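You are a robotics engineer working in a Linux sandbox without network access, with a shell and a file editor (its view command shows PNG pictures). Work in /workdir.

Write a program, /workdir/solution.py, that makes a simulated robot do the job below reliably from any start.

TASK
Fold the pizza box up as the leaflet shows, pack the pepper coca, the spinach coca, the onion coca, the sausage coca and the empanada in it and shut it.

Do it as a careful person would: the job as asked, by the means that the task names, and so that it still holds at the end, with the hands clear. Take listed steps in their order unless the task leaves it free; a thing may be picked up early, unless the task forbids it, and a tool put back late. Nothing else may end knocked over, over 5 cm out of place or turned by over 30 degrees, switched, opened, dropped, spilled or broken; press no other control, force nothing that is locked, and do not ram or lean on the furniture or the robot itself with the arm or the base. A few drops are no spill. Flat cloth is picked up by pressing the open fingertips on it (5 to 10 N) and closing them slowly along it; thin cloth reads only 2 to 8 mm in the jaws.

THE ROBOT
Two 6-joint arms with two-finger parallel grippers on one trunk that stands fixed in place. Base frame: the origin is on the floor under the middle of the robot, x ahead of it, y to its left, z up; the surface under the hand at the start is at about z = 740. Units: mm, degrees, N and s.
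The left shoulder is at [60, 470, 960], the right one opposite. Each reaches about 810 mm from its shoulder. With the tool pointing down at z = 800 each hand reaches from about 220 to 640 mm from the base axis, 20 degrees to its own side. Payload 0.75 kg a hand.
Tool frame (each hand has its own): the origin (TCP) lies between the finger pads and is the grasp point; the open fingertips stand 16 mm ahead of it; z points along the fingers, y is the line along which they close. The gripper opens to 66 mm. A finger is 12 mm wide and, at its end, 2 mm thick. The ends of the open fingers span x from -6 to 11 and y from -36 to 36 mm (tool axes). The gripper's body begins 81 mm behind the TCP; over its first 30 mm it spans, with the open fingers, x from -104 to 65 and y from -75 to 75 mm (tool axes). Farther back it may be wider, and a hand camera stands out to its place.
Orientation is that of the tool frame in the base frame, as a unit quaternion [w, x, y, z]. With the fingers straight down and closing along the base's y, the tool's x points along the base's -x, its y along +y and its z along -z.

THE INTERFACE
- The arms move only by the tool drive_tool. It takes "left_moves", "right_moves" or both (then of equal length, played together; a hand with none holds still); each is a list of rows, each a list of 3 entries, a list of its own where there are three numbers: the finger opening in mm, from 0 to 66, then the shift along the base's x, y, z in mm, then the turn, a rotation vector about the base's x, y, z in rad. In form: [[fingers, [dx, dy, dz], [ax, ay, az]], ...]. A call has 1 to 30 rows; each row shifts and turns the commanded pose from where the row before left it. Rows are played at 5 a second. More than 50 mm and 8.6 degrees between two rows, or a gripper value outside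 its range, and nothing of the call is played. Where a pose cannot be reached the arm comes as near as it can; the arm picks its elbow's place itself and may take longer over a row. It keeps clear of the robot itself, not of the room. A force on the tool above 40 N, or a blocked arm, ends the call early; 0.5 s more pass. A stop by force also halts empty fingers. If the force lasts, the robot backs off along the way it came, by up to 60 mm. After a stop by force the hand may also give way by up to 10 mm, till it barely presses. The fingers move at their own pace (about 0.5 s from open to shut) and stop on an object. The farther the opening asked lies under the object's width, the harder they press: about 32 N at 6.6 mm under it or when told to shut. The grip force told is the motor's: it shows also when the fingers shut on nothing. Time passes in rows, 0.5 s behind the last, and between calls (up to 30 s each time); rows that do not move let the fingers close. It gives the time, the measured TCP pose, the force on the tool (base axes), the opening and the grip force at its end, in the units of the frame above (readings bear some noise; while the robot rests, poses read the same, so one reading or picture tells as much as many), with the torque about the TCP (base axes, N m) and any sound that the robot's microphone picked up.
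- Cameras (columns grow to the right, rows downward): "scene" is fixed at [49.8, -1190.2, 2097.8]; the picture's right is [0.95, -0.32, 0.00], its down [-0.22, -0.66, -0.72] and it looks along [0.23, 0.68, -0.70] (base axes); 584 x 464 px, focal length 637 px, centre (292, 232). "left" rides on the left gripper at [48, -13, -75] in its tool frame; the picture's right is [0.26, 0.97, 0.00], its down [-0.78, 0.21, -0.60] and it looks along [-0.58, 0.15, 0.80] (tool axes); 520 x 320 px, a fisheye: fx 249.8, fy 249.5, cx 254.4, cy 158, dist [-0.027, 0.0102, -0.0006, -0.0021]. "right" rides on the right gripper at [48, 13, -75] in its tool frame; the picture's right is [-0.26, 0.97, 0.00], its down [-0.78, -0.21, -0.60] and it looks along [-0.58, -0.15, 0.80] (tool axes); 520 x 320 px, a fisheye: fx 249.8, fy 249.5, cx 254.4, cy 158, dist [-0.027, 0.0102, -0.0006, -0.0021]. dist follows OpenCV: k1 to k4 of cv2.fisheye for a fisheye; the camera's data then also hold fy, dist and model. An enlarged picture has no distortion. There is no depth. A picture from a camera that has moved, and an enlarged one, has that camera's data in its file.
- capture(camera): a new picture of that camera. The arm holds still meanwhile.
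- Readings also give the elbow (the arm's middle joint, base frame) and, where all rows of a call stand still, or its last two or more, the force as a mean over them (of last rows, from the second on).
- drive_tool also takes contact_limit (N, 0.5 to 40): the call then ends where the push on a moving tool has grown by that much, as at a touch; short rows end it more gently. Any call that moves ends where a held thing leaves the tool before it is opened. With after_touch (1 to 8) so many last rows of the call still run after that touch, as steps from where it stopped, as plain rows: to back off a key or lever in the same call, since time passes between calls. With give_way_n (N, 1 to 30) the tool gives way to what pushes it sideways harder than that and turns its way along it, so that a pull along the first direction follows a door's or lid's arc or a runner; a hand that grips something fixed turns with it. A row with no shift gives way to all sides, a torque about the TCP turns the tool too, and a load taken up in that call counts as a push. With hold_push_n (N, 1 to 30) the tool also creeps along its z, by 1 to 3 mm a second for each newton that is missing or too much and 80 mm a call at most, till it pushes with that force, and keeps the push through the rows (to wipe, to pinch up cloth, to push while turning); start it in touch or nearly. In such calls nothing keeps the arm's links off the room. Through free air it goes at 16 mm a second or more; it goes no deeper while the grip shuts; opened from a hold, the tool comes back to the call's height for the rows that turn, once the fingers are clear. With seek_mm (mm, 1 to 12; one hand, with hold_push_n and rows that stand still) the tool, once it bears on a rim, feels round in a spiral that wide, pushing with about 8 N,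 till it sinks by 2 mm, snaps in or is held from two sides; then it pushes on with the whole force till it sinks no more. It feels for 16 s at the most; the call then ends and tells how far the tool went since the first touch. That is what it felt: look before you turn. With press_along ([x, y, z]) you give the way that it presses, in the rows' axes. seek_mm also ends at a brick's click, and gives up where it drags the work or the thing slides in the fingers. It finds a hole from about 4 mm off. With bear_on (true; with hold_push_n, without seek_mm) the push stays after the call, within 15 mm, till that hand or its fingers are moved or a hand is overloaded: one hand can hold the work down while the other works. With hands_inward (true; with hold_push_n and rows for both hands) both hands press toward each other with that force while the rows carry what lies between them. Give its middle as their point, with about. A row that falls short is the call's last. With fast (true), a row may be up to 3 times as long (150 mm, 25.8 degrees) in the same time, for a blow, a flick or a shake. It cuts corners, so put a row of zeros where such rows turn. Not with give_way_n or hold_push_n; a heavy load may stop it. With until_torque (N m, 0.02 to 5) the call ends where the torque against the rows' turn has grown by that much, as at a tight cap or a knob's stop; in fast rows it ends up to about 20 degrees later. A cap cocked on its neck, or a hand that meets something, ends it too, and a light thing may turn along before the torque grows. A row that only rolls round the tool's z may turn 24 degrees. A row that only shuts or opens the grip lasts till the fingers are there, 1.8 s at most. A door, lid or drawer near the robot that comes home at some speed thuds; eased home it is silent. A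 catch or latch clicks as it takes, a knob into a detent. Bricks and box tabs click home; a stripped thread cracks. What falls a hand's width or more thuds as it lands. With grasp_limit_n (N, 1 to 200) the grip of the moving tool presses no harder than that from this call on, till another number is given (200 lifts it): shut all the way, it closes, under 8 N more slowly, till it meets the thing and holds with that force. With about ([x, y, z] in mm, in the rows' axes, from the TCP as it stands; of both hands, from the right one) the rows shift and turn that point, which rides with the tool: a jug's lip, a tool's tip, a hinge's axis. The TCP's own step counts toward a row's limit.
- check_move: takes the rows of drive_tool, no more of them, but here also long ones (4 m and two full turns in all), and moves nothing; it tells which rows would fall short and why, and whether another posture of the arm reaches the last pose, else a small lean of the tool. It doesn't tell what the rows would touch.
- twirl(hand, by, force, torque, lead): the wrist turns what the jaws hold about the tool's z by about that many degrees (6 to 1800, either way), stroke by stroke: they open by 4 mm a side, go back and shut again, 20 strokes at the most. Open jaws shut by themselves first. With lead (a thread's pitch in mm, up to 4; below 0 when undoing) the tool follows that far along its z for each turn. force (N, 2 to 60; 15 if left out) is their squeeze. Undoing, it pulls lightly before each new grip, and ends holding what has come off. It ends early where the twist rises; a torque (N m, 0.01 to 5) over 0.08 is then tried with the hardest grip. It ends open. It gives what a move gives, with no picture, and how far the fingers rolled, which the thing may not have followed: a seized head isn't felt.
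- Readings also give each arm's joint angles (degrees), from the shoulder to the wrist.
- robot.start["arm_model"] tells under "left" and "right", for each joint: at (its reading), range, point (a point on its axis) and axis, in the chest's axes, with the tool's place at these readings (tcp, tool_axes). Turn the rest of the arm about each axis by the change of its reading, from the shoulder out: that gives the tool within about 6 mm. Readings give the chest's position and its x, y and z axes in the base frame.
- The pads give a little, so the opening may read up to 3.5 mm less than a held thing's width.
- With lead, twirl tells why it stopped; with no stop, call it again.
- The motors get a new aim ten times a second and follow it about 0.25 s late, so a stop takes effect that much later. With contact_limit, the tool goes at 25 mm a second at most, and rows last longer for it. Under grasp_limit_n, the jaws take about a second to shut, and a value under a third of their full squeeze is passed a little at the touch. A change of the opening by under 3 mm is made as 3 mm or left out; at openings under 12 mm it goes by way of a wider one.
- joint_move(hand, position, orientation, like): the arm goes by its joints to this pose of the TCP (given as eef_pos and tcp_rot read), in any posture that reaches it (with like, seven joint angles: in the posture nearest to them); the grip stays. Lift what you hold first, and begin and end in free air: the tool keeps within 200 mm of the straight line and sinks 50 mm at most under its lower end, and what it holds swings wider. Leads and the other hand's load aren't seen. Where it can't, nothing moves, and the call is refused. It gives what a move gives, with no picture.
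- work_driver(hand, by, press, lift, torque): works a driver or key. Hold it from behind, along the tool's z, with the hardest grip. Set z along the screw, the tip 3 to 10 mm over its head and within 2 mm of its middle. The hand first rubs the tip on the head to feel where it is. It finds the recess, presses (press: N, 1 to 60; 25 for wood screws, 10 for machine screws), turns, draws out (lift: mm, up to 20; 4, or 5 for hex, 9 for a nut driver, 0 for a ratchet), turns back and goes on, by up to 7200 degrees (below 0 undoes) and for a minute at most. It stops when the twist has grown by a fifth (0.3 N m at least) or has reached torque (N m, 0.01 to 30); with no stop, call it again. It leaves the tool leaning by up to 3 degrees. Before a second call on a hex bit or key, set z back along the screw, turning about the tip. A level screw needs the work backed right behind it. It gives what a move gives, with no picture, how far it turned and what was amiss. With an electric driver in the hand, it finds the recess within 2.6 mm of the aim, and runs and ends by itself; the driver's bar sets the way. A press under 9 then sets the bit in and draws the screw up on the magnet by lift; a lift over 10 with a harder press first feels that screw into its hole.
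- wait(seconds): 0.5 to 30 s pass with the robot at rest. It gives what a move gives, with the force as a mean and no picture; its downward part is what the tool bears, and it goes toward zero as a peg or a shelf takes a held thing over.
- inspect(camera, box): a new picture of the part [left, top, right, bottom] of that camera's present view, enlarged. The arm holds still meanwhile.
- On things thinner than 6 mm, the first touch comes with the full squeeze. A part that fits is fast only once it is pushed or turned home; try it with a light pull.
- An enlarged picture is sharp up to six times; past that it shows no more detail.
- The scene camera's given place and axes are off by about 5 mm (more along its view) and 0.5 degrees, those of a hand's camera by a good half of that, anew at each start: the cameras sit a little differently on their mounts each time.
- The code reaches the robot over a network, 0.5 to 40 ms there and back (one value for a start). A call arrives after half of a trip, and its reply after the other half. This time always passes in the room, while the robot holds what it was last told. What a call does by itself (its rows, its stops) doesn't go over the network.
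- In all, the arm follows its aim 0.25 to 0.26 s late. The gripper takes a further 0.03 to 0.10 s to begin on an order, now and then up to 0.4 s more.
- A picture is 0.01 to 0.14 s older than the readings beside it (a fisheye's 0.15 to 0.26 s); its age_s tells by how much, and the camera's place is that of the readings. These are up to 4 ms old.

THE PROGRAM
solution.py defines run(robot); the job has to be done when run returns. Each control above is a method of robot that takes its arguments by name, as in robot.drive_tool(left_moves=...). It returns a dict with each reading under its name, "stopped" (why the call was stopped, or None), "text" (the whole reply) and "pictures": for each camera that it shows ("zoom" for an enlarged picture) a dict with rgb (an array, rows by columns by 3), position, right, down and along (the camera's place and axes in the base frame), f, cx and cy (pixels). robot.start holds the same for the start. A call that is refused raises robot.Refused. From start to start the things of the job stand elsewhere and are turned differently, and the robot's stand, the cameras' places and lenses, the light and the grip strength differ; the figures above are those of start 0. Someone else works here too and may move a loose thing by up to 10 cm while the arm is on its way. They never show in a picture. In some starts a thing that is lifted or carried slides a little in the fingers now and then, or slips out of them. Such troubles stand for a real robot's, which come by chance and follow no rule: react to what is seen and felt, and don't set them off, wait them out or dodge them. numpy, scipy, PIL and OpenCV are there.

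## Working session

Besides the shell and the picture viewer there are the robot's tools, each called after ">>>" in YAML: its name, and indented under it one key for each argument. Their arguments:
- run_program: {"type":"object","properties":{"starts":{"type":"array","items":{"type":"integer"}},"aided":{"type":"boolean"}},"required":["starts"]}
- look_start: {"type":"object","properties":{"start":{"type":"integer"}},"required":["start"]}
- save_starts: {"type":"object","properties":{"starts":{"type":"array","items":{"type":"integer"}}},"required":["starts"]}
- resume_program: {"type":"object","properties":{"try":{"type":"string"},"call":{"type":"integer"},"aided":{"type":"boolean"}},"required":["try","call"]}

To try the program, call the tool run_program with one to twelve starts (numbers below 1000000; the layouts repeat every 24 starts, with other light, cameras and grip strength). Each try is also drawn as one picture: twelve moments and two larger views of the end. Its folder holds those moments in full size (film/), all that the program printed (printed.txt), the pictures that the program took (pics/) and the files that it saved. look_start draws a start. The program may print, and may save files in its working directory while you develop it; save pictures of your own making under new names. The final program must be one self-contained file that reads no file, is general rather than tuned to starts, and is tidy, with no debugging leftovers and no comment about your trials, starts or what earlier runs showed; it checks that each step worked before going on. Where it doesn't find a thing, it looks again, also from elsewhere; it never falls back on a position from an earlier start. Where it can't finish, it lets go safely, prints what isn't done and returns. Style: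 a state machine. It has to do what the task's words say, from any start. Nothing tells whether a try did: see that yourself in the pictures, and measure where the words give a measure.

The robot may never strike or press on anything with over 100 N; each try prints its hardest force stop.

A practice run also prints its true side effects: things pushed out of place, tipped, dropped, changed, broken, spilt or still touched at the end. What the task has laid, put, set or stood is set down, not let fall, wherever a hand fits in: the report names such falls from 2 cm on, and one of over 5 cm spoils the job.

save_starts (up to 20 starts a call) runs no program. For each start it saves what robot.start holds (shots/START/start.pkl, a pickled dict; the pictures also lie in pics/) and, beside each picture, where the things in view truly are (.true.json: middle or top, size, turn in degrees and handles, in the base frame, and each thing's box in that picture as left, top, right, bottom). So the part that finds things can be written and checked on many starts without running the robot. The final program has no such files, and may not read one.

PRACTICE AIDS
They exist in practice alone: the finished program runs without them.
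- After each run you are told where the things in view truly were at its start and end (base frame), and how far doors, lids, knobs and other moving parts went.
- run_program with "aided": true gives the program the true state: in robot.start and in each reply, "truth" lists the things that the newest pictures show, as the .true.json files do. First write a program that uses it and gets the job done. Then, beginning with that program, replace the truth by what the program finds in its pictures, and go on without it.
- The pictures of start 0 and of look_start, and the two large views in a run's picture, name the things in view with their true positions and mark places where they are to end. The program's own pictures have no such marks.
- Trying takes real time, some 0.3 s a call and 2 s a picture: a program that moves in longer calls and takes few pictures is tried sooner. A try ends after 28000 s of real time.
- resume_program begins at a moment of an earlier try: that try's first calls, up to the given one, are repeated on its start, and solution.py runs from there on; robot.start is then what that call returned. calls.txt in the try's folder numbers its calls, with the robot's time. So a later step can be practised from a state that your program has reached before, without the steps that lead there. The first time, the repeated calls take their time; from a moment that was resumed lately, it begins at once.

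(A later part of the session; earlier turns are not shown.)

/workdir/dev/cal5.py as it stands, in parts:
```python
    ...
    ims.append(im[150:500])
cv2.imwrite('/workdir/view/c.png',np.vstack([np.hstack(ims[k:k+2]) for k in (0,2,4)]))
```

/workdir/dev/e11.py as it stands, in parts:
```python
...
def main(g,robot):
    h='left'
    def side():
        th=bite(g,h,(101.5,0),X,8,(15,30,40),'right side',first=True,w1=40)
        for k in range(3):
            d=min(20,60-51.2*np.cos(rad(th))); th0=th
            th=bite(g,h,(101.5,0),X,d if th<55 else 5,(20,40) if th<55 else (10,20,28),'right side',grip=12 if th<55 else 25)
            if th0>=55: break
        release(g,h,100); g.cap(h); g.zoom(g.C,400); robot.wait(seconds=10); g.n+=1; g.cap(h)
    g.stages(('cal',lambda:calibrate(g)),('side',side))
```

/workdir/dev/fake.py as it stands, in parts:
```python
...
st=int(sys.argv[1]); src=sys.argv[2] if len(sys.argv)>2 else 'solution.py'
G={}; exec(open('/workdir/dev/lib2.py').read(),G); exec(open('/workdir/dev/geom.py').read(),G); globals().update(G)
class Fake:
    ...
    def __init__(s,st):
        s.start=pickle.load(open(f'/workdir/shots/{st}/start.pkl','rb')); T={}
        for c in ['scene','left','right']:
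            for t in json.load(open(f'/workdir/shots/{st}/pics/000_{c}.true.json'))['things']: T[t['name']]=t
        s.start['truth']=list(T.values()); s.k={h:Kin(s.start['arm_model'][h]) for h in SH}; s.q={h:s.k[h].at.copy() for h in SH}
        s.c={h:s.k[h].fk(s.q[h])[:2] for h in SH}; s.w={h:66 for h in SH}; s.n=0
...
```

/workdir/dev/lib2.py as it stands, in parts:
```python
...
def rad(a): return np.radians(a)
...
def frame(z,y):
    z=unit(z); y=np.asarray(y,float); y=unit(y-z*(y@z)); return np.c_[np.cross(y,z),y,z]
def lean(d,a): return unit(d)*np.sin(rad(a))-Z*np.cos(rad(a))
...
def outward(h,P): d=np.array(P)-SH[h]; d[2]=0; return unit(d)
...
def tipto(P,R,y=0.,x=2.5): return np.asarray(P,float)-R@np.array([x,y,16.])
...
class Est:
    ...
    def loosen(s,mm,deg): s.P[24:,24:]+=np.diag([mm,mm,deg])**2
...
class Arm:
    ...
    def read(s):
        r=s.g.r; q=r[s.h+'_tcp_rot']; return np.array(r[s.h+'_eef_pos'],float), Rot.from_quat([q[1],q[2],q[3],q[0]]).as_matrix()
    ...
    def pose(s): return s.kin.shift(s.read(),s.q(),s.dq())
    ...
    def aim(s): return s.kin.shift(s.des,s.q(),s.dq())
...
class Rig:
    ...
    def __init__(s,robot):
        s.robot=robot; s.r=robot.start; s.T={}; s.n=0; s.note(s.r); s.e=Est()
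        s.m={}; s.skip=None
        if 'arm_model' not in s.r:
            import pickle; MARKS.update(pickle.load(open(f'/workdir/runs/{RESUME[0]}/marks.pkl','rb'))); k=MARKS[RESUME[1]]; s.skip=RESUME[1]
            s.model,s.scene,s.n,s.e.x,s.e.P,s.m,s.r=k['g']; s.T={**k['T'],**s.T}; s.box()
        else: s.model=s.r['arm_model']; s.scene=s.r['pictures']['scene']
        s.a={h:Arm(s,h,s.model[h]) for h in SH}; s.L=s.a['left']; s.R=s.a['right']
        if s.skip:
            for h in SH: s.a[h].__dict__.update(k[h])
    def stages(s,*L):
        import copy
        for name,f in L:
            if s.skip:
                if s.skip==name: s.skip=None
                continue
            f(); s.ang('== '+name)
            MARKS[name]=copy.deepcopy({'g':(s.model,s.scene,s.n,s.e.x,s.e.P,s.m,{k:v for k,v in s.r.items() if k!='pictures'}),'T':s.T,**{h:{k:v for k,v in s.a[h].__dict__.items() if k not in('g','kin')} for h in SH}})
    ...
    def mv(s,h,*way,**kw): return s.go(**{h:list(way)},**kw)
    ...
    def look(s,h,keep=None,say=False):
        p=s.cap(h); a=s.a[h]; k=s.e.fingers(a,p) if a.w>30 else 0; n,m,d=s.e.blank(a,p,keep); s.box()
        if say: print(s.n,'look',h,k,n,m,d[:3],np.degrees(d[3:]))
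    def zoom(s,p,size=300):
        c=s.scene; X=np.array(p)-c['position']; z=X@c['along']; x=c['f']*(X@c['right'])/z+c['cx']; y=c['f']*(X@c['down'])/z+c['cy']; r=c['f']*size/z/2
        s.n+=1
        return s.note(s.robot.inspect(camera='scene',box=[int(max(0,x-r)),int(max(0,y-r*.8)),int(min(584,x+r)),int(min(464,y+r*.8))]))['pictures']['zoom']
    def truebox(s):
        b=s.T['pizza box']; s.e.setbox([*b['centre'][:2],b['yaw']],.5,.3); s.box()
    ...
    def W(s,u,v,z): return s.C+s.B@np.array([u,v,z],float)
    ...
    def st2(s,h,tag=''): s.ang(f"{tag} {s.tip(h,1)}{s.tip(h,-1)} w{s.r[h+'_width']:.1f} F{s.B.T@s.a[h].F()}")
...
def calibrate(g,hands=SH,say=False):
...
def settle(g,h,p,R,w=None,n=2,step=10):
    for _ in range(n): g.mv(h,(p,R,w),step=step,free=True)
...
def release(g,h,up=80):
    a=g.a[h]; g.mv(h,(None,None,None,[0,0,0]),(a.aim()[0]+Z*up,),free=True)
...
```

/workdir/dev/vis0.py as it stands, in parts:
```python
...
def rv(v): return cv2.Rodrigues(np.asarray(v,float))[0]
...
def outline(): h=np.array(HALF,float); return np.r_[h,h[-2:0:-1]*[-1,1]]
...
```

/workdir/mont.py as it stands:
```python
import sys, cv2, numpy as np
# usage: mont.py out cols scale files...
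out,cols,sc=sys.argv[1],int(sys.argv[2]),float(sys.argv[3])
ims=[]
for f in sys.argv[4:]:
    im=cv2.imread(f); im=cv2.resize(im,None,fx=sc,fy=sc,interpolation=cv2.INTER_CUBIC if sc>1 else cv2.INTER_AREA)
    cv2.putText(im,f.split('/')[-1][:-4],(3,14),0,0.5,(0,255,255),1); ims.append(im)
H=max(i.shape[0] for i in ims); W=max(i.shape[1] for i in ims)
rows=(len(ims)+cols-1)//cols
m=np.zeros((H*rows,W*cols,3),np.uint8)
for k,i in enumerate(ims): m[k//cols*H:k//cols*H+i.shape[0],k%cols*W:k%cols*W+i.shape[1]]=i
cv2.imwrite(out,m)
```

>>> run_program:
  starts: [0]
  aided: true

```text
start 0: the program ran to its end; ended at 16 s after 9 calls; force stops 0; side effects: none; picture: runs/021_start0/film.png
truly, at the start (base frame, mm): pizza box middle [442.0, 134.0, 741.0], turned 179.0 degrees; pepper coca middle [365.0, 463.0, 760.0], turned -62.0 degrees; pizza box inside top [442.0, 132.0, 743.0], turned 179.0 degrees; spinach coca middle [437.0, 509.0, 760.0], turned -64.0 degrees; onion coca middle [509.0, 555.0, 760.0], turned -54.0 degrees; sausage coca middle [431.0, -427.0, 760.0], turned 23.0 degrees; empanada middle [398.0, -348.0, 760.0], turned 26.0 degrees; pizza box right lid wing middle [319.0, -96.0, 741.0], turned to 0.0 degrees (shut 90.0, open 0.0); pizza box right front ear middle [318.0, 255.0, 741.0], turned to -0.0 degrees (shut 90.0, open 0.0); pizza box right back ear middle [312.0, 21.0, 741.0], turned to 0.0 degrees (shut 90.0, open 0.0); pizza box wall top middle [445.0, 280.0, 741.0], turned to -0.0 degrees (shut 90.0, open 0.0); pizza box inner wall middle [446.0, 308.0, 741.0], turned to -0.0 degrees (shut 90.0, open 0.0); pizza box front wall middle [445.0, 251.0, 741.0], turned to -0.0 degrees (shut 90.0, open 0.0); pizza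 box lid middle [436.0, -95.0, 741.0], turned to 0.0 degrees (shut 90.0, open 0.0); pizza box back wall middle [439.0, 17.0, 741.0], turned to -0.0 degrees (shut 90.0, open 0.0); pizza box right side middle [314.0, 137.0, 741.0], turned to 0.0 degrees (shut 90.0, open 0.0)
truly, at the end (base frame, mm): pizza box middle [442.0, 134.0, 741.0], turned 179.0 degrees; pepper coca middle [365.0, 463.0, 760.0], turned -62.0 degrees; pizza box inside top [442.0, 132.0, 743.0], turned 179.0 degrees; spinach coca middle [437.0, 509.0, 760.0], turned -64.0 degrees; onion coca middle [509.0, 555.0, 760.0], turned -54.0 degrees; sausage coca middle [431.0, -427.0, 760.0], turned 23.0 degrees; empanada middle [398.0, -348.0, 760.0], turned 26.0 degrees; pizza box back wall middle [439.0, 17.0, 741.0], turned to -0.0 degrees (shut 90.0, open 0.0); pizza box right back ear middle [312.0, 21.0, 741.0], turned to 0.0 degrees (shut 90.0, open 0.0); pizza box lid middle [436.0, -95.0, 741.0], turned to 0.0 degrees (shut 90.0, open 0.0); pizza box right lid wing middle [319.0, -96.0, 741.0], turned to 0.0 degrees (shut 90.0, open 0.0); pizza box left back ear middle [565.0, 14.0, 741.0], turned to 0.0 degrees (shut 90.0, open 0.0); pizza box right side middle [314.0, 137.0, 741.0], turned to 0.0 degrees (shut 90.0, open 0.0); pizza box left lid wing middle [552.0, -102.0, 741.0], turned to 0.0 degrees (shut 90.0, open 0.0); pizza box lid flap middle [433.0, -203.0, 741.0], turned to 0.0 degrees (shut 90.0, open 0.0); pizza box left side middle [569.0, 131.0, 741.0], turned to 0.0 degrees (shut 90.0, open 0.0)
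truly, parts that move: pizza box right lid wing turns from 90 (shut) to 0 (open) degrees: 0 at the start, 0 to 0 on the way, 0 at the end; pizza box right front ear turns from 90 (shut) to 0 (open) degrees: -0 at the start, -0 to -0 on the way, -0 at the end; pizza box right back ear turns from 90 (shut) to 0 (open) degrees: 0 at the start, 0 to 0 on the way, 0 at the end; pizza box wall top turns from 90 (shut) to 0 (open) degrees: -0 at the start, -0 to -0 on the way, -0 at the end; pizza box inner wall turns from 90 (shut) to 0 (open) degrees: -0 at the start, -0 to -0 on the way, -0 at the end; pizza box front wall turns from 90 (shut) to 0 (open) degrees: -0 at the start, -0 to -0 on the way, -0 at the end; pizza box lid turns from 90 (shut) to 0 (open) degrees: 0 at the start, 0 to 0 on the way, 0 at the end; pizza box back wall turns from 90 (shut) to 0 (open) degrees: -0 at the start, -0 to -0 on the way, -0 at the end
!! 9 right None ['row 10 (row 10: joint 2 at its end (1 is at the shoulder); short by 12.0 mm and 1.0 degrees)']
```

```bash
cd /workdir; R=$(ls -d runs/* | tail -1); grep -v '^ *$' $R/printed.txt | cut -c1-170; tail -3 $R/calls.txt | cut -c1-150; python3 mont.py view/a.png 2 1 $(ls $R/pics/*.png | tail -3 | head -2)
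```

```text
!! 9 right None ['row 10 (row 10: joint 2 at its end (1 is at the shoulder); short by 12.0 mm and 1.0 degrees)']
7 10.2 s capture
8 13.2 s drive_tool
9 16.1 s drive_tool
```

View /workdir/view/a.png

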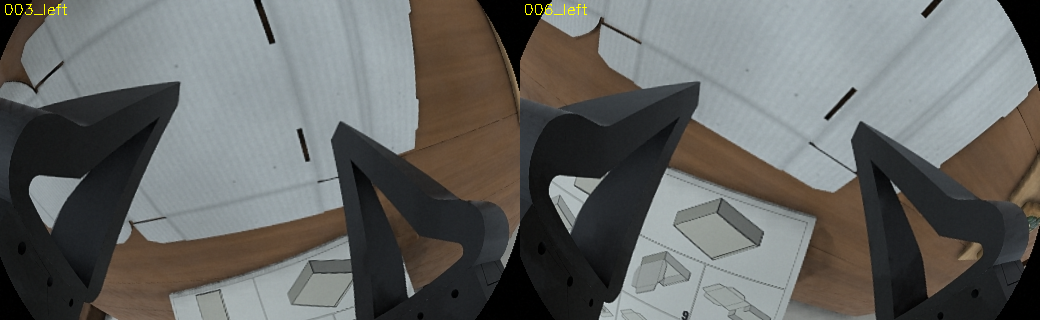

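```bash
cd /workdir; sed -i "s/lambda:calibrate(g)/lambda:calibrate(g,[h])/" dev/e11.py; cat dev/lib2.py dev/e11.py > solution.py; python3 dev/fake.py 0 | grep WARN
```

```text
(no output)
```

>>> run_program:
  starts: [0]
  aided: true

```text
start 0: the program ran to its end; ended at 96 s after 44 calls; force stops 0; side effects: none; picture: runs/022_start0/film.png
truly, at the start (base frame, mm): pizza box middle [442.0, 134.0, 741.0], turned 179.0 degrees; pepper coca middle [365.0, 463.0, 760.0], turned -62.0 degrees; pizza box inside top [442.0, 132.0, 743.0], turned 179.0 degrees; spinach coca middle [437.0, 509.0, 760.0], turned -64.0 degrees; onion coca middle [509.0, 555.0, 760.0], turned -54.0 degrees; sausage coca middle [431.0, -427.0, 760.0], turned 23.0 degrees; empanada middle [398.0, -348.0, 760.0], turned 26.0 degrees; pizza box right lid wing middle [319.0, -96.0, 741.0], turned to 0.0 degrees (shut 90.0, open 0.0); pizza box right front ear middle [318.0, 255.0, 741.0], turned to -0.0 degrees (shut 90.0, open 0.0); pizza box right back ear middle [312.0, 21.0, 741.0], turned to 0.0 degrees (shut 90.0, open 0.0); pizza box wall top middle [445.0, 280.0, 741.0], turned to -0.0 degrees (shut 90.0, open 0.0); pizza box inner wall middle [446.0, 308.0, 741.0], turned to -0.0 degrees (shut 90.0, open 0.0); pizza box front wall middle [445.0, 251.0, 741.0], turned to -0.0 degrees (shut 90.0, open 0.0); pizza box lid middle [436.0, -95.0, 741.0], turned to 0.0 degrees (shut 90.0, open 0.0); pizza box back wall middle [439.0, 17.0, 741.0], turned to -0.0 degrees (shut 90.0, open 0.0); pizza box right side middle [314.0, 137.0, 741.0], turned to 0.0 degrees (shut 90.0, open 0.0)
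truly, at the end (base frame, mm): pizza box middle [482.0, 122.0, 742.0], turned 178.0 degrees; pepper coca middle [365.0, 463.0, 760.0], turned -62.0 degrees; pizza box inside top [482.0, 120.0, 743.0], turned 178.0 degrees; spinach coca middle [437.0, 509.0, 760.0], turned -64.0 degrees; sausage coca middle [431.0, -427.0, 760.0], turned 23.0 degrees; empanada middle [398.0, -348.0, 760.0], turned 26.0 degrees; pizza box right side middle [365.0, 125.0, 762.0], turned to 52.3 degrees (shut 90.0, open 0.0); pizza box right back ear middle [362.0, 9.0, 762.0], turned to 0.0 degrees (shut 90.0, open 0.0); pizza box right front ear middle [369.0, 243.0, 762.0], turned to 0.0 degrees (shut 90.0, open 0.0); pizza box back wall middle [479.0, 5.0, 742.0], turned to -0.0 degrees (shut 90.0, open 0.0); pizza box front wall middle [486.0, 239.0, 742.0], turned to 0.5 degrees (shut 90.0, open 0.0); pizza box wall top middle [487.0, 268.0, 742.0], turned to -0.1 degrees (shut 90.0, open 0.0); pizza box inner wall middle [487.0, 297.0, 742.0], turned to -0.0 degrees (shut 90.0, open 0.0); serving board middle [415.0, -388.0, 745.0], turned 22.0 degrees; pizza box right lid wing middle [359.0, -107.0, 742.0], turned to 0.1 degrees (shut 90.0, open 0.0); pizza box left side middle [610.0, 119.0, 742.0], turned to 0.3 degrees (shut 90.0, open 0.0)
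truly, parts that move: pizza box right lid wing turns from 90 (shut) to 0 (open) degrees: 0 at the start, 0 to 0.1 on the way, 0.1 at the end; pizza box right front ear turns from 90 (shut) to 0 (open) degrees: -0 at the start, -0 to -0 on the way, 0 at the end; pizza box right back ear turns from 90 (shut) to 0 (open) degrees: 0 at the start, 0 to 0 on the way, 0 at the end; pizza box wall top turns from 90 (shut) to 0 (open) degrees: -0 at the start, -0.1 to -0 on the way, -0.1 at the end; pizza box inner wall turns from 90 (shut) to 0 (open) degrees: -0 at the start, -0 to -0 on the way, -0 at the end; pizza box front wall turns from 90 (shut) to 0 (open) degrees: -0 at the start, -0 to 0.5 on the way, 0.5 at the end; pizza box lid turns from 90 (shut) to 0 (open) degrees: 0 at the start, 0 to 0 on the way, 0 at the end; pizza box back wall turns from 90 (shut) to 0 (open) degrees: -0 at the start, -0 to 0.2 on the way, -0 at the end
5   7.2  48.6] w65.6 F[-7.   5.2  0.3] box 456 129 741 179  RS=25.6
29 shut [93.5 -0.2  4.2][138.8  -0.1   3.1] w45.3 F[-0.8 -1.7 15.2] box 462 128 741 178  RS=26.0
30 turn [95.2  1.1  4.9][134.9   0.2  18.3] w42.0 F[ 6.5 -3.5 15.3] box 463 128 741 178  RS=47.2
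31 turn [93.9  1.5  5.9][126.3   1.   30.8] w40.9 F[ 8.1 -2.9 21.3] box 463 128 741 178  RS=66.8
32 open [87.9  4.5  6.1][137.4   4.9  48.3] w65.1 F[-6.3  5.2  2.4] box 468 126 741 178  RS=33.0
36 shut [96.1 -0.   3.9][124.7  -0.1   2.9] w28.6 F[-2.6  0.  10.1] box 473 125 741 178  RS=50.4
37 turn [97.1  0.4  4.7][117.3   0.1  11.4] w21.3 F[ 2.6 -1.  11.7] box 472 126 741 178  RS=79.4
38 turn [95.5  1.3  5. ][110.4   1.   16.3] w18.7 F[ 5.3 -0.4 18.5] box 472 126 741 177  RS=100.9
39 open [83.3  6.9  5.8][133.1   7.4  47.4] w64.9 F[-7.1  5.8  6.9] box 483 122 741 178  FW=0.5 RS=52.3
44 == side box 482 122 742 178  FW=0.5 RS=52.3
```

```bash
cd /workdir; R=$(ls -d runs/* | tail -1); grep -v '^ *$' $R/printed.txt | cut -c1-170; tail -1 $R/calls.txt | cut -c1-150; python3 mont.py view/a.png 2 1 $(ls $R/pics/*.png | tail -3 | head -2)
```

```text
8 == cal box 442 134 741 179  
14 shut [97.7 -0.7  3.9][154.8   0.2   1.4] w57.2 F[-1.6  2.6 17.3] box 439 134 741 179  
15 turn [97.7  0.2  4.4][152.3   1.   18. ] w56.3 F[ 4.1 -1.  14.1] box 439 134 741 179  RS=18.8
16 turn [98.7  0.5  5.2][146.    1.3  30.6] w53.7 F[ 6.9 -1.5 18.6] box 439 134 741 179  RS=34.3
17 turn [103.4   1.3   5.7][141.7   2.   35.6] w48.6 F[ 9.  -1.6 21.1] box 440 134 741 179  RS=41.2
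18 open [94.9  1.1  6.1][145.    3.3  48.7] w65.8 F[-5.5  3.6 -1.9] box 447 133 741 179  RS=15.9
22 shut [92.2  1.1  4. ][146.5   1.5   2.9] w54.3 F[-0.9 -1.  18. ] box 450 131 741 178  RS=16.1
23 turn [94.8  2.4  4.9][141.8   1.8  21. ] w49.7 F[ 5.5 -2.2 16.5] box 450 131 741 178  RS=38.2
24 turn [97.6  3.4  5.8][133.6   2.6  34. ] w45.8 F[10.2 -4.8 22.6] box 450 131 741 178  RS=56.4
25 open [91.7  6.8  5.9][141.5   7.2  48.6] w65.6 F[-7.   5.2  0.3] box 456 129 741 179  RS=25.6
29 shut [93.5 -0.2  4.2][138.8  -0.1   3.1] w45.3 F[-0.8 -1.7 15.2] box 462 128 741 178  RS=26.0
30 turn [95.2  1.1  4.9][134.9   0.2  18.3] w42.0 F[ 6.5 -3.5 15.3] box 463 128 741 178  RS=47.2
31 turn [93.9  1.5  5.9][126.3   1.   30.8] w40.9 F[ 8.1 -2.9 21.3] box 463 128 741 178  RS=66.8
32 open [87.9  4.5  6.1][137.4   4.9  48.3] w65.1 F[-6.3  5.2  2.4] box 468 126 741 178  RS=33.0
36 shut [96.1 -0.   3.9][124.7  -0.1   2.9] w28.6 F[-2.6  0.  10.1] box 473 125 741 178  RS=50.4
37 turn [97.1  0.4  4.7][117.3   0.1  11.4] w21.3 F[ 2.6 -1.  11.7] box 472 126 741 178  RS=79.4
38 turn [95.5  1.3  5. ][110.4   1.   16.3] w18.7 F[ 5.3 -0.4 18.5] box 472 126 741 177  RS=100.9
39 open [83.3  6.9  5.8][133.1   7.4  47.4] w64.9 F[-7.1  5.8  6.9] box 483 122 741 178  FW=0.5 RS=52.3
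44 == side box 482 122 742 178  FW=0.5 RS=52.3
44 95.9 s capture
```

View /workdir/view/a.png

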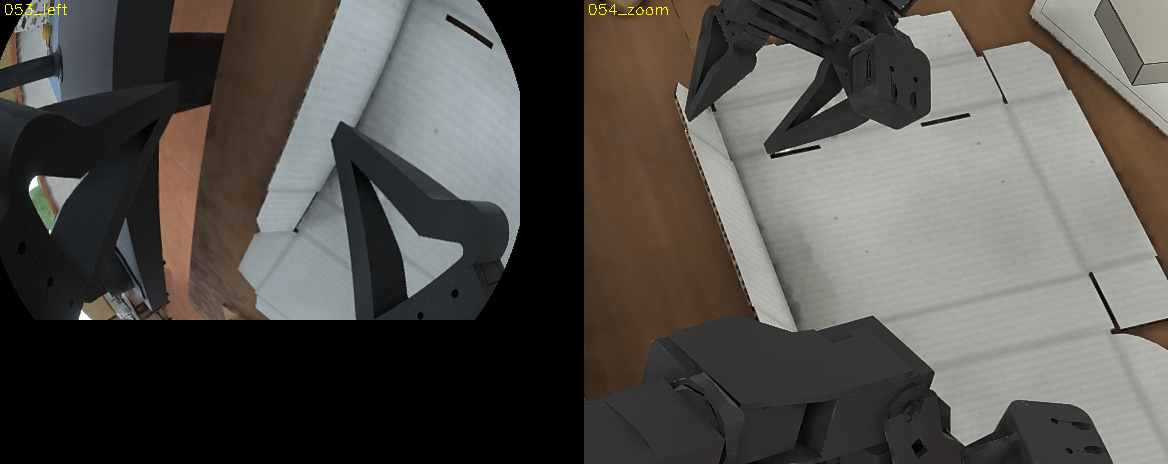

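```bash
cd /workdir
cat > dev/lay.py <<'EOF'
import sys,json; sys.path.insert(0,'/workdir/dev')
from vis0 import *
ims=[]; sc=.2
def P(a): a=np.atleast_2d(a); return np.round(np.c_[(700-a[:,1]),(850-a[:,0])]*sc*16).astype(np.int32)
def rect(t,size=None):
    s=np.array(size or t['size'][:2])/2; return np.array([[1,1],[1,-1],[-1,-1],[-1,1]])*s@rv([0,0,np.radians(t['yaw'])])[:2,:2].T+t['centre'][:2]
for st in range(24):
    T={}
    for c in ('scene','left','right'):
        for t in json.load(open(f'/workdir/shots/{st}/pics/000_{c}.true.json'))['things']: T[t['name']]=t
    im=np.full((150,280,3),255,np.uint8); b=T['pizza box']
    cv2.polylines(im,[P(outline()@rv([0,0,np.radians(b['yaw'])])[:2,:2].T+b['centre'][:2])],True,(0,0,0),1,cv2.LINE_AA,4)
    for names,L in ((('pepper coca','spinach coca','onion coca'),265),(('sausage coca','empanada'),180)):
        F=[T[n] for n in names if n in T]
        for t in F: cv2.fillPoly(im,[P(rect(t))],(0,0,200),cv2.LINE_AA,4)
        if len(F)==len(names):
            d=np.subtract(F[-1]['centre'],F[0]['centre']); cv2.polylines(im,[P(rect({'centre':np.mean([t['centre'] for t in F],0),'yaw':np.degrees(np.arctan2(d[1],d[0]))},[L,100]))],True,(0,120,200),1,cv2.LINE_AA,4)
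    for n,t in T.items():
        if 'leaflet' in n: cv2.polylines(im,[P(rect(t))],True,(200,0,0),1,cv2.LINE_AA,4)
    for y in (470,-470): cv2.circle(im,tuple(P([60,y])[0]),int(590*sc*16),(0,200,0),1,cv2.LINE_AA,4)
    cv2.polylines(im,[P([[170,700],[170,-700]])],False,(128,128,128),1,8,4); cv2.putText(im,str(st),(2,12),0,.45,(0,0,0)); im[-1]=0; im[:,-1]=0; ims.append(im)
cv2.imwrite('/workdir/view/c.png',np.vstack([np.hstack(ims[k:k+4]) for k in range(0,24,4)]))
EOF
python3 dev/lay.py
```

```text
(no output)
```

View /workdir/view/c.png

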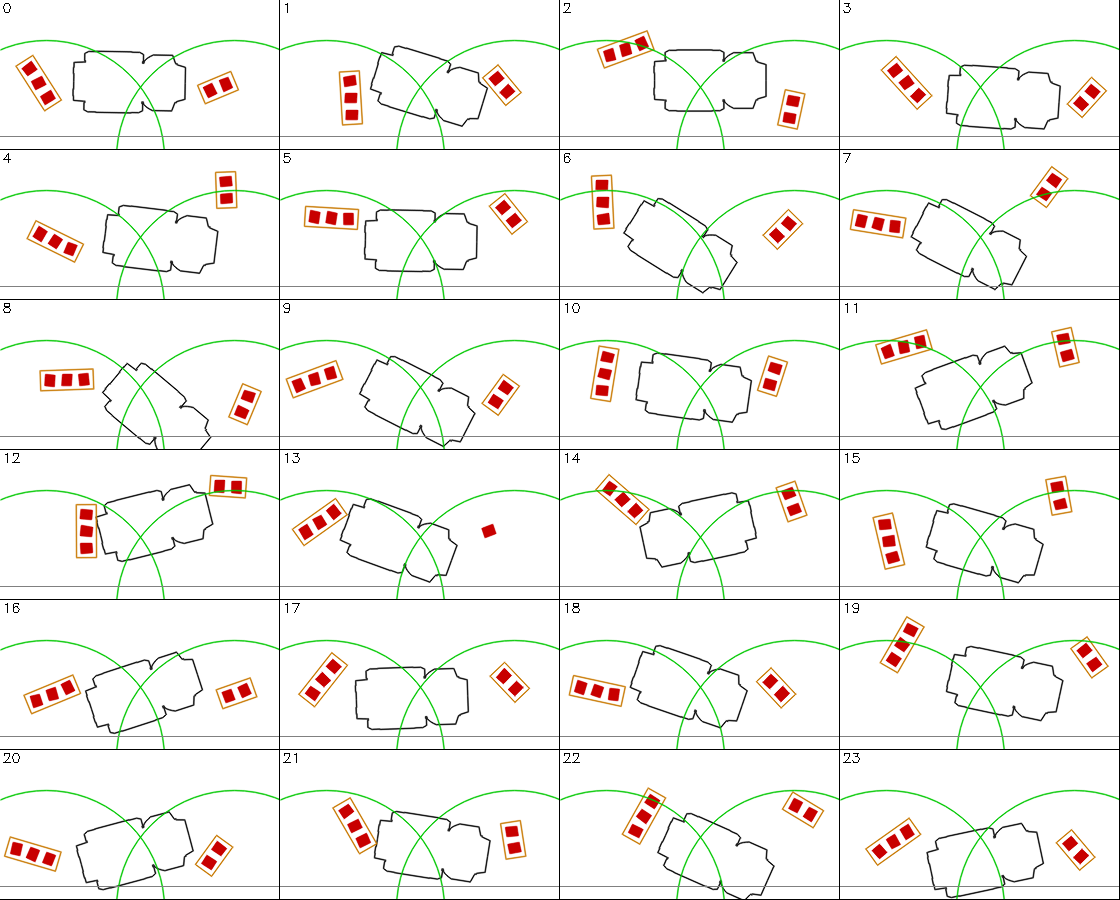

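```bash
cd /workdir; python3 - <<'EOF'
s=open('/workdir/dev/e11.py').read()
s=s.replace("    g.stages(('cal',lambda:calibrate(g,[h])),('side',side))\n","""    def more():
        a=g.a[h]; g.truebox(); o=g.U; ax=np.cross(o,Z); H=g.W(101.5,0,0)
        R0=frame(-Z,o)
        if R0[:,0]@-outward(h,H)<0: R0=frame(-Z,-o)
        so=np.sign(R0[:,1]@o)
        def land(d,t):
            g.truebox(); H=g.W(101.5,0,0); R=rv(ax*rad(t))@R0; T=tipto(H-o*d+Z*4,R,-so*33)
            g.mv(h,(T+Z*50,R,66),free=True); settle(g,h,T+Z*6,R,66); g.mv(h,(T-Z,),(None,None,None,-Z*12),step=3)
        def off():
            g.mv(h,(None,None,66),(None,),(None,)); g.mv(h,(None,None,None,[0,0,0]),(a.aim()[0]+Z*8,),free=True); g.st2(h,'open')
        land(12,12)
        for f in (4,6,8,11,15,20):
            g.mv(h,(None,None,0),(None,),(None,),(None,),grasp_limit_n=f); g.st2(h,f'grip {g.r[h+"_grip_force"]}')
        robot.wait(seconds=20); g.n+=1; g.mv(h,(None,)); g.st2(h,'held'); off()
        land(22,20); g.mv(h,(None,None,0),(None,),(None,),(None,),grasp_limit_n=15); g.st2(h,'shut')
        for t in (32,42):
            w=g.r[h+'_width']; p,R=a.pose(); R1=rv(ax*rad(t))@R0; I=p+R@[2.5,-so*w/2,16]; I[2]=743
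            g.mv(h,(tipto(I,R1,-so*w/2),R1),turn=3,grasp_limit_n=30); g.st2(h,'turn')
        off(); release(g,h,100); g.zoom(g.C,400)
    g.stages(('cal',lambda:calibrate(g,[h])),('side',side),('more',more))
RESUME=('022_start0','side')
""")
open('/workdir/dev/e11.py','w').write(s)
EOF
cat dev/lib2.py dev/e11.py > solution.py
```

```text
(no output)
```

>>> resume_program:
  try: "022_start0"
  call: 44
  aided: true

```text
start 0: the program crashed; ended at 96 s after 0 calls; force stops 0; side effects: none; picture: runs/023_start0/film.png
truly, at the start (base frame, mm): pizza box middle [442.0, 134.0, 741.0], turned 179.0 degrees; pepper coca middle [365.0, 463.0, 760.0], turned -62.0 degrees; pizza box inside top [442.0, 132.0, 743.0], turned 179.0 degrees; spinach coca middle [437.0, 509.0, 760.0], turned -64.0 degrees; onion coca middle [509.0, 555.0, 760.0], turned -54.0 degrees; sausage coca middle [431.0, -427.0, 760.0], turned 23.0 degrees; empanada middle [398.0, -348.0, 760.0], turned 26.0 degrees; pizza box right lid wing middle [319.0, -96.0, 741.0], turned to 0.0 degrees (shut 90.0, open 0.0); pizza box right front ear middle [318.0, 255.0, 741.0], turned to -0.0 degrees (shut 90.0, open 0.0); pizza box right back ear middle [312.0, 21.0, 741.0], turned to 0.0 degrees (shut 90.0, open 0.0); pizza box wall top middle [445.0, 280.0, 741.0], turned to -0.0 degrees (shut 90.0, open 0.0); pizza box inner wall middle [446.0, 308.0, 741.0], turned to -0.0 degrees (shut 90.0, open 0.0); pizza box front wall middle [445.0, 251.0, 741.0], turned to -0.0 degrees (shut 90.0, open 0.0); pizza box lid middle [436.0, -95.0, 741.0], turned to 0.0 degrees (shut 90.0, open 0.0); pizza box back wall middle [439.0, 17.0, 741.0], turned to -0.0 degrees (shut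 90.0, open 0.0); pizza box right side middle [314.0, 137.0, 741.0], turned to 0.0 degrees (shut 90.0, open 0.0)
truly, at the end (base frame, mm): pizza box middle [482.0, 122.0, 742.0], turned 178.0 degrees; pepper coca middle [365.0, 463.0, 760.0], turned -62.0 degrees; pizza box inside top [482.0, 120.0, 743.0], turned 178.0 degrees; spinach coca middle [437.0, 509.0, 760.0], turned -64.0 degrees; sausage coca middle [431.0, -427.0, 760.0], turned 23.0 degrees; empanada middle [398.0, -348.0, 760.0], turned 26.0 degrees; pizza box right side middle [365.0, 125.0, 762.0], turned to 52.3 degrees (shut 90.0, open 0.0); pizza box right back ear middle [362.0, 9.0, 762.0], turned to 0.0 degrees (shut 90.0, open 0.0); pizza box right front ear middle [369.0, 243.0, 762.0], turned to 0.0 degrees (shut 90.0, open 0.0); pizza box back wall middle [479.0, 5.0, 742.0], turned to -0.0 degrees (shut 90.0, open 0.0); pizza box front wall middle [486.0, 239.0, 742.0], turned to 0.5 degrees (shut 90.0, open 0.0); pizza box wall top middle [487.0, 268.0, 742.0], turned to -0.1 degrees (shut 90.0, open 0.0); pizza box inner wall middle [487.0, 297.0, 742.0], turned to -0.0 degrees (shut 90.0, open 0.0); serving board middle [415.0, -388.0, 745.0], turned 22.0 degrees; pizza box right lid wing middle [359.0, -107.0, 742.0], turned to 0.1 degrees (shut 90.0, open 0.0); pizza box left side middle [610.0, 119.0, 742.0], turned to 0.3 degrees (shut 90.0, open 0.0)
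truly, parts that move: pizza box right lid wing turns from 90 (shut) to 0 (open) degrees: 0 at the start, 0 to 0.1 on the way, 0.1 at the end; pizza box right front ear turns from 90 (shut) to 0 (open) degrees: -0 at the start, -0 to -0 on the way, 0 at the end; pizza box right back ear turns from 90 (shut) to 0 (open) degrees: 0 at the start, 0 to 0 on the way, 0 at the end; pizza box wall top turns from 90 (shut) to 0 (open) degrees: -0 at the start, -0.1 to -0 on the way, -0.1 at the end; pizza box inner wall turns from 90 (shut) to 0 (open) degrees: -0 at the start, -0 to -0 on the way, -0 at the end; pizza box front wall turns from 90 (shut) to 0 (open) degrees: -0 at the start, -0 to 0.5 on the way, 0.5 at the end; pizza box lid turns from 90 (shut) to 0 (open) degrees: 0 at the start, 0 to 0 on the way, 0 at the end; pizza box back wall turns from 90 (shut) to 0 (open) degrees: -0 at the start, -0 to 0.2 on the way, -0 at the end
                                                                                                                                                                                                                                                                                                                                                                                                                                                                                                                                                                                                                                                                                                                                                                                                                                                                                                                                                                                                                                                                                                                                                                                                                                                                                                                                                                                                                                                                                                        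                                                                                                                                                        
Traceback (most recent call last):
  File "solution.py", line 184, in run
    try: main(Rig(robot),robot)
              ~~~^^^^^^^
  File "solution.py", line 195, in __init__
    else: s.model=s.r['arm_model']; s.scene=s.r['pictures']['scene']
                                            ~~~~~~~~~~~~~~~^^^^^^^^^
KeyError: 'scene'
```

```bash
cd /workdir; R=$(ls -d runs/* | tail -1); grep -v '^ *$' $R/printed.txt | cut -c1-170
```

```text
Traceback (most recent call last):
  File "solution.py", line 184, in run
    try: main(Rig(robot),robot)
              ~~~^^^^^^^
  File "solution.py", line 195, in __init__
    else: s.model=s.r['arm_model']; s.scene=s.r['pictures']['scene']
                                            ~~~~~~~~~~~~~~~^^^^^^^^^
KeyError: 'scene'
```

```bash
cd /workdir; sed -i "s/if 'arm_model' not in s.r:/if s.r.get('time',0)>0.5:/" dev/lib2.py; cat dev/lib2.py dev/e11.py > solution.py
```

```text
(no output)
```

>>> resume_program:
  try: "022_start0"
  call: 44
  aided: true

```text
start 0: the program ran to its end; ended at 155 s after 22 calls; force stops 0; side effects: coca box is still touched; picture: runs/024_start0/film.png
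truly, at the start (base frame, mm): pizza box middle [442.0, 134.0, 741.0], turned 179.0 degrees; pepper coca middle [365.0, 463.0, 760.0], turned -62.0 degrees; pizza box inside top [442.0, 132.0, 743.0], turned 179.0 degrees; spinach coca middle [437.0, 509.0, 760.0], turned -64.0 degrees; onion coca middle [509.0, 555.0, 760.0], turned -54.0 degrees; sausage coca middle [431.0, -427.0, 760.0], turned 23.0 degrees; empanada middle [398.0, -348.0, 760.0], turned 26.0 degrees; pizza box right lid wing middle [319.0, -96.0, 741.0], turned to 0.0 degrees (shut 90.0, open 0.0); pizza box right front ear middle [318.0, 255.0, 741.0], turned to -0.0 degrees (shut 90.0, open 0.0); pizza box right back ear middle [312.0, 21.0, 741.0], turned to 0.0 degrees (shut 90.0, open 0.0); pizza box wall top middle [445.0, 280.0, 741.0], turned to -0.0 degrees (shut 90.0, open 0.0); pizza box inner wall middle [446.0, 308.0, 741.0], turned to -0.0 degrees (shut 90.0, open 0.0); pizza box front wall middle [445.0, 251.0, 741.0], turned to -0.0 degrees (shut 90.0, open 0.0); pizza box lid middle [436.0, -95.0, 741.0], turned to 0.0 degrees (shut 90.0, open 0.0); pizza box back wall middle [439.0, 17.0, 741.0], turned to -0.0 degrees (shut 90.0, open 0.0); pizza box right side middle [314.0, 137.0, 741.0], turned to 0.0 degrees (shut 90.0, open 0.0)
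truly, at the end (base frame, mm): pizza box middle [502.0, 109.0, 741.0], turned 175.0 degrees; pepper coca middle [365.0, 463.0, 760.0], turned -62.0 degrees; pizza box inside top [502.0, 108.0, 743.0], turned 175.0 degrees; onion coca middle [509.0, 555.0, 760.0], turned -54.0 degrees; sausage coca middle [431.0, -427.0, 760.0], turned 23.0 degrees; empanada middle [398.0, -348.0, 760.0], turned 26.0 degrees; pizza box right side middle [391.0, 118.0, 765.0], turned to 69.0 degrees (shut 90.0, open 0.0); pizza box right back ear middle [382.0, 2.0, 765.0], turned to 0.0 degrees (shut 90.0, open 0.0); pizza box right front ear middle [401.0, 235.0, 765.0], turned to 0.0 degrees (shut 90.0, open 0.0); pizza box back wall middle [492.0, -8.0, 742.0], turned to 0.2 degrees (shut 90.0, open 0.0); pizza box front wall middle [511.0, 226.0, 742.0], turned to 0.5 degrees (shut 90.0, open 0.0); pizza box wall top middle [513.0, 255.0, 742.0], turned to -0.1 degrees (shut 90.0, open 0.0); pizza box inner wall middle [516.0, 283.0, 742.0], turned to -0.1 degrees (shut 90.0, open 0.0); pizza box right lid wing middle [367.0, -113.0, 742.0], turned to 0.2 degrees (shut 90.0, open 0.0); pizza box left side middle [629.0, 99.0, 742.0], turned to 0.3 degrees (shut 90.0, open 0.0); serving board middle [415.0, -388.0, 745.0], turned 22.0 degrees
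truly, parts that move: pizza box right lid wing turns from 90 (shut) to 0 (open) degrees: 0 at the start, 0 to 0.2 on the way, 0.2 at the end; pizza box right front ear turns from 90 (shut) to 0 (open) degrees: -0 at the start, -0 to -0 on the way, 0 at the end; pizza box right back ear turns from 90 (shut) to 0 (open) degrees: 0 at the start, 0 to 0 on the way, 0 at the end; pizza box wall top turns from 90 (shut) to 0 (open) degrees: -0 at the start, -0.1 to -0 on the way, -0.1 at the end; pizza box inner wall turns from 90 (shut) to 0 (open) degrees: -0 at the start, -0.1 to -0 on the way, -0.1 at the end; pizza box front wall turns from 90 (shut) to 0 (open) degrees: -0 at the start, -0 to 0.5 on the way, 0.5 at the end; pizza box lid turns from 90 (shut) to 0 (open) degrees: 0 at the start, -0.1 to 0 on the way, -0.1 at the end; pizza box back wall turns from 90 (shut) to 0 (open) degrees: -0 at the start, -0 to 0.2 on the way, 0.2 at the end
6
52 grip 11.1 [113.6  -3.7   5.1][116.4  -3.7   5.7] w2.9 F[-3.   1.2  8.9] box 469 124 741 178  RS=95.3
53 grip 16.7 [114.   -3.8   5.1][116.2  -3.8   5.5] w2.2 F[-1.7  1.2  8.2] box 468 125 741 178  RS=98.6
54 grip 16.6 [114.   -3.8   5.1][116.2  -3.8   5.5] w2.2 F[-2.2  1.4  9.2] box 468 125 741 178  RS=98.6
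56 held [114.5  -3.8   4.9][116.7  -3.8   5.3] w2.2 F[-1.9  1.2  8.6] box 468 125 741 178  RS=98.6
58 open [91.1  0.   7. ][155.6   0.   21.2] w66.0 F[ 0.8  0.5 -3.4] box 489 117 741 178  RS=55.9
63 shut [105.   -4.7   6.4][107.1  -4.7   7. ] w2.2 F[-0.3  0.4  5.9] box 483 119 741 177  RS=106.3
64 turn [104.8  -5.4   6. ][106.6  -5.4   7. ] w2.0 F[ 8.4 -3.2 21.4] box 482 120 741 177  RS=119.3
65 turn [104.3  -4.8   5.5][105.7  -4.8   6.6] w1.8 F[ 7.4 -2.5 20.5] box 482 120 741 177  RS=127.1
!! 66 left None ['row 1 (row 1: the arm is stretched; short by 0.0 mm and 3.0 degrees)']
```

```bash
cd /workdir; R=$(ls -d runs/* | tail -1); grep -v '^ *$' $R/printed.txt | cut -c1-170
```

```text
49 grip 2.4 [96.9 -1.6  4.6][132.8  -1.7  11.3] w36.5 F[-0.6 -0.   9.3] box 478 124 741 179  RS=63.7
50 grip 2.3 [104.2  -2.5   4.7][125.1  -2.5   8.7] w21.3 F[-4.3  2.4  6.5] box 477 124 741 178  RS=74.1
51 grip 11.7 [113.4  -3.8   5.1][116.4  -3.8   5.7] w3.1 F[-1.3 -0.6  6.6] box 469 124 741 178  RS=95.6
52 grip 11.1 [113.6  -3.7   5.1][116.4  -3.7   5.7] w2.9 F[-3.   1.2  8.9] box 469 124 741 178  RS=95.3
53 grip 16.7 [114.   -3.8   5.1][116.2  -3.8   5.5] w2.2 F[-1.7  1.2  8.2] box 468 125 741 178  RS=98.6
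54 grip 16.6 [114.   -3.8   5.1][116.2  -3.8   5.5] w2.2 F[-2.2  1.4  9.2] box 468 125 741 178  RS=98.6
56 held [114.5  -3.8   4.9][116.7  -3.8   5.3] w2.2 F[-1.9  1.2  8.6] box 468 125 741 178  RS=98.6
58 open [91.1  0.   7. ][155.6   0.   21.2] w66.0 F[ 0.8  0.5 -3.4] box 489 117 741 178  RS=55.9
63 shut [105.   -4.7   6.4][107.1  -4.7   7. ] w2.2 F[-0.3  0.4  5.9] box 483 119 741 177  RS=106.3
64 turn [104.8  -5.4   6. ][106.6  -5.4   7. ] w2.0 F[ 8.4 -3.2 21.4] box 482 120 741 177  RS=119.3
65 turn [104.3  -4.8   5.5][105.7  -4.8   6.6] w1.8 F[ 7.4 -2.5 20.5] box 482 120 741 177  RS=127.1
!! 66 left None ['row 1 (row 1: the arm is stretched; short by 0.0 mm and 3.0 degrees)']
```

```bash
cd /workdir
cat > dev/e12.py <<'EOF'
class Fold:
    def __init__(s,g,h,hinge,out,L,name,lean0=0):
        s.g=g; s.h=h; s.a=g.a[h]; s.hinge=hinge; s.out=out; s.L=L; s.name=name; s.lean0=lean0; s.frame()
    def frame(s):
        g=s.g; s.o=g.B@s.out; s.ax=np.cross(s.o,Z); s.H=g.W(*s.hinge,0); d=outward(s.h,s.H)
        z=lean(s.ax*np.sign(s.ax@d),s.lean0); s.R0=frame(z,s.o)
        if s.R0[:,0]@-d<0: s.R0=frame(z,-s.o)
        s.so=np.sign(s.R0[:,1]@s.o)
    def R(s,t): return rv(s.ax*rad(t))@s.R0
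    def land(s,d,t,N=13,first=False):
        g,h=s.g,s.h
        if first: g.mv(h,(tipto(s.H-s.o*d+Z*44,s.R(t),-s.so*33),s.R(t),66),free=True); g.e.loosen(4,2); g.look(h)
        else: g.truebox()
        s.frame(); R=s.R(t); T=tipto(s.H-s.o*d+Z*4,R,-s.so*33)
        settle(g,h,T+Z*5,R,66); g.mv(h,(T-Z,),(None,None,None,-Z*N),step=3)
    def close(s,grip,w=0):
        g,h=s.g,s.h; p,R=s.a.aim(); w1=max(w,3 if w==0 else s.L+5)
        g.mv(h,(None,None,w),(None,),(None,),grasp_limit_n=grip); g.st2(h,'shut')
    def turn(s,t,N=None,**kw):
        g,h=s.g,s.h; w=g.r[h+'_width']; p,R=s.a.pose(); R1=s.R(t); I=p+R@[2.5,-s.so*w/2,16]; I[2]=743
        g.mv(h,(tipto(I,R1,-s.so*w/2),R1,None,None if N is None else -Z*N),turn=4,**kw); g.st2(h,'turn')
    def off(s):
        g,h=s.g,s.h; g.mv(h,(None,None,None,[0,0,0]),(s.a.aim()[0]+Z*4,),(None,None,66),(None,),(None,),free=True); g.st2(h,'open')
def main(g,robot):
    h='left'
    def side():
        f=Fold(g,h,(101.5,-30),X,51.2,'right side')
        f.land(8,-2.3,first=True); f.close(9,40); f.turn(44); f.turn(8,5); f.off()
        f.land(13,-1); f.close(9,20); f.turn(44); f.turn(5,5); f.off()
        f.land(16,-1); f.close(12); f.turn(25); f.close(30); f.turn(10,5)
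        for t in (0,0,30,90):
            for k in range(t//30): robot.wait(seconds=30); g.n+=1
            f.off(); print('waited',t)
            if t<90: f.land(10,0); f.close(30); f.turn(25,5); f.turn(10,5) if t==0 and 0 else None
        release(g,h,100); g.zoom(g.C,400)
    g.stages(('cal',lambda:calibrate(g)),('side',side))
EOF
python3 - <<'EOF'
s=open('/workdir/dev/e12.py').read()
a=s.index("        f.land(16,-1)"); b=s.index("        release(g,h,100)")
s=s[:a]+"""        f.land(16,-1); f.close(12); f.turn(25); f.close(30)
        for t in (0,0,30,90):
            f.turn(30,5)
            for k in range(t//30): robot.wait(seconds=30); g.n+=1
            f.turn(0,3); f.off(); print('waited',t)
            if t<90: f.land(10,0); f.close(30)
"""+s[b:]
open('/workdir/dev/e12.py','w').write(s)
EOF
cat dev/lib2.py dev/e12.py > solution.py; python3 dev/fake.py 21 | grep WARN
```

```text
   WARN 11 {'left platform': 10}
   WARN 12 {'left platform': 10}
   WARN 13 {'left platform': 5}
   WARN 14 {'left platform': 5}
```

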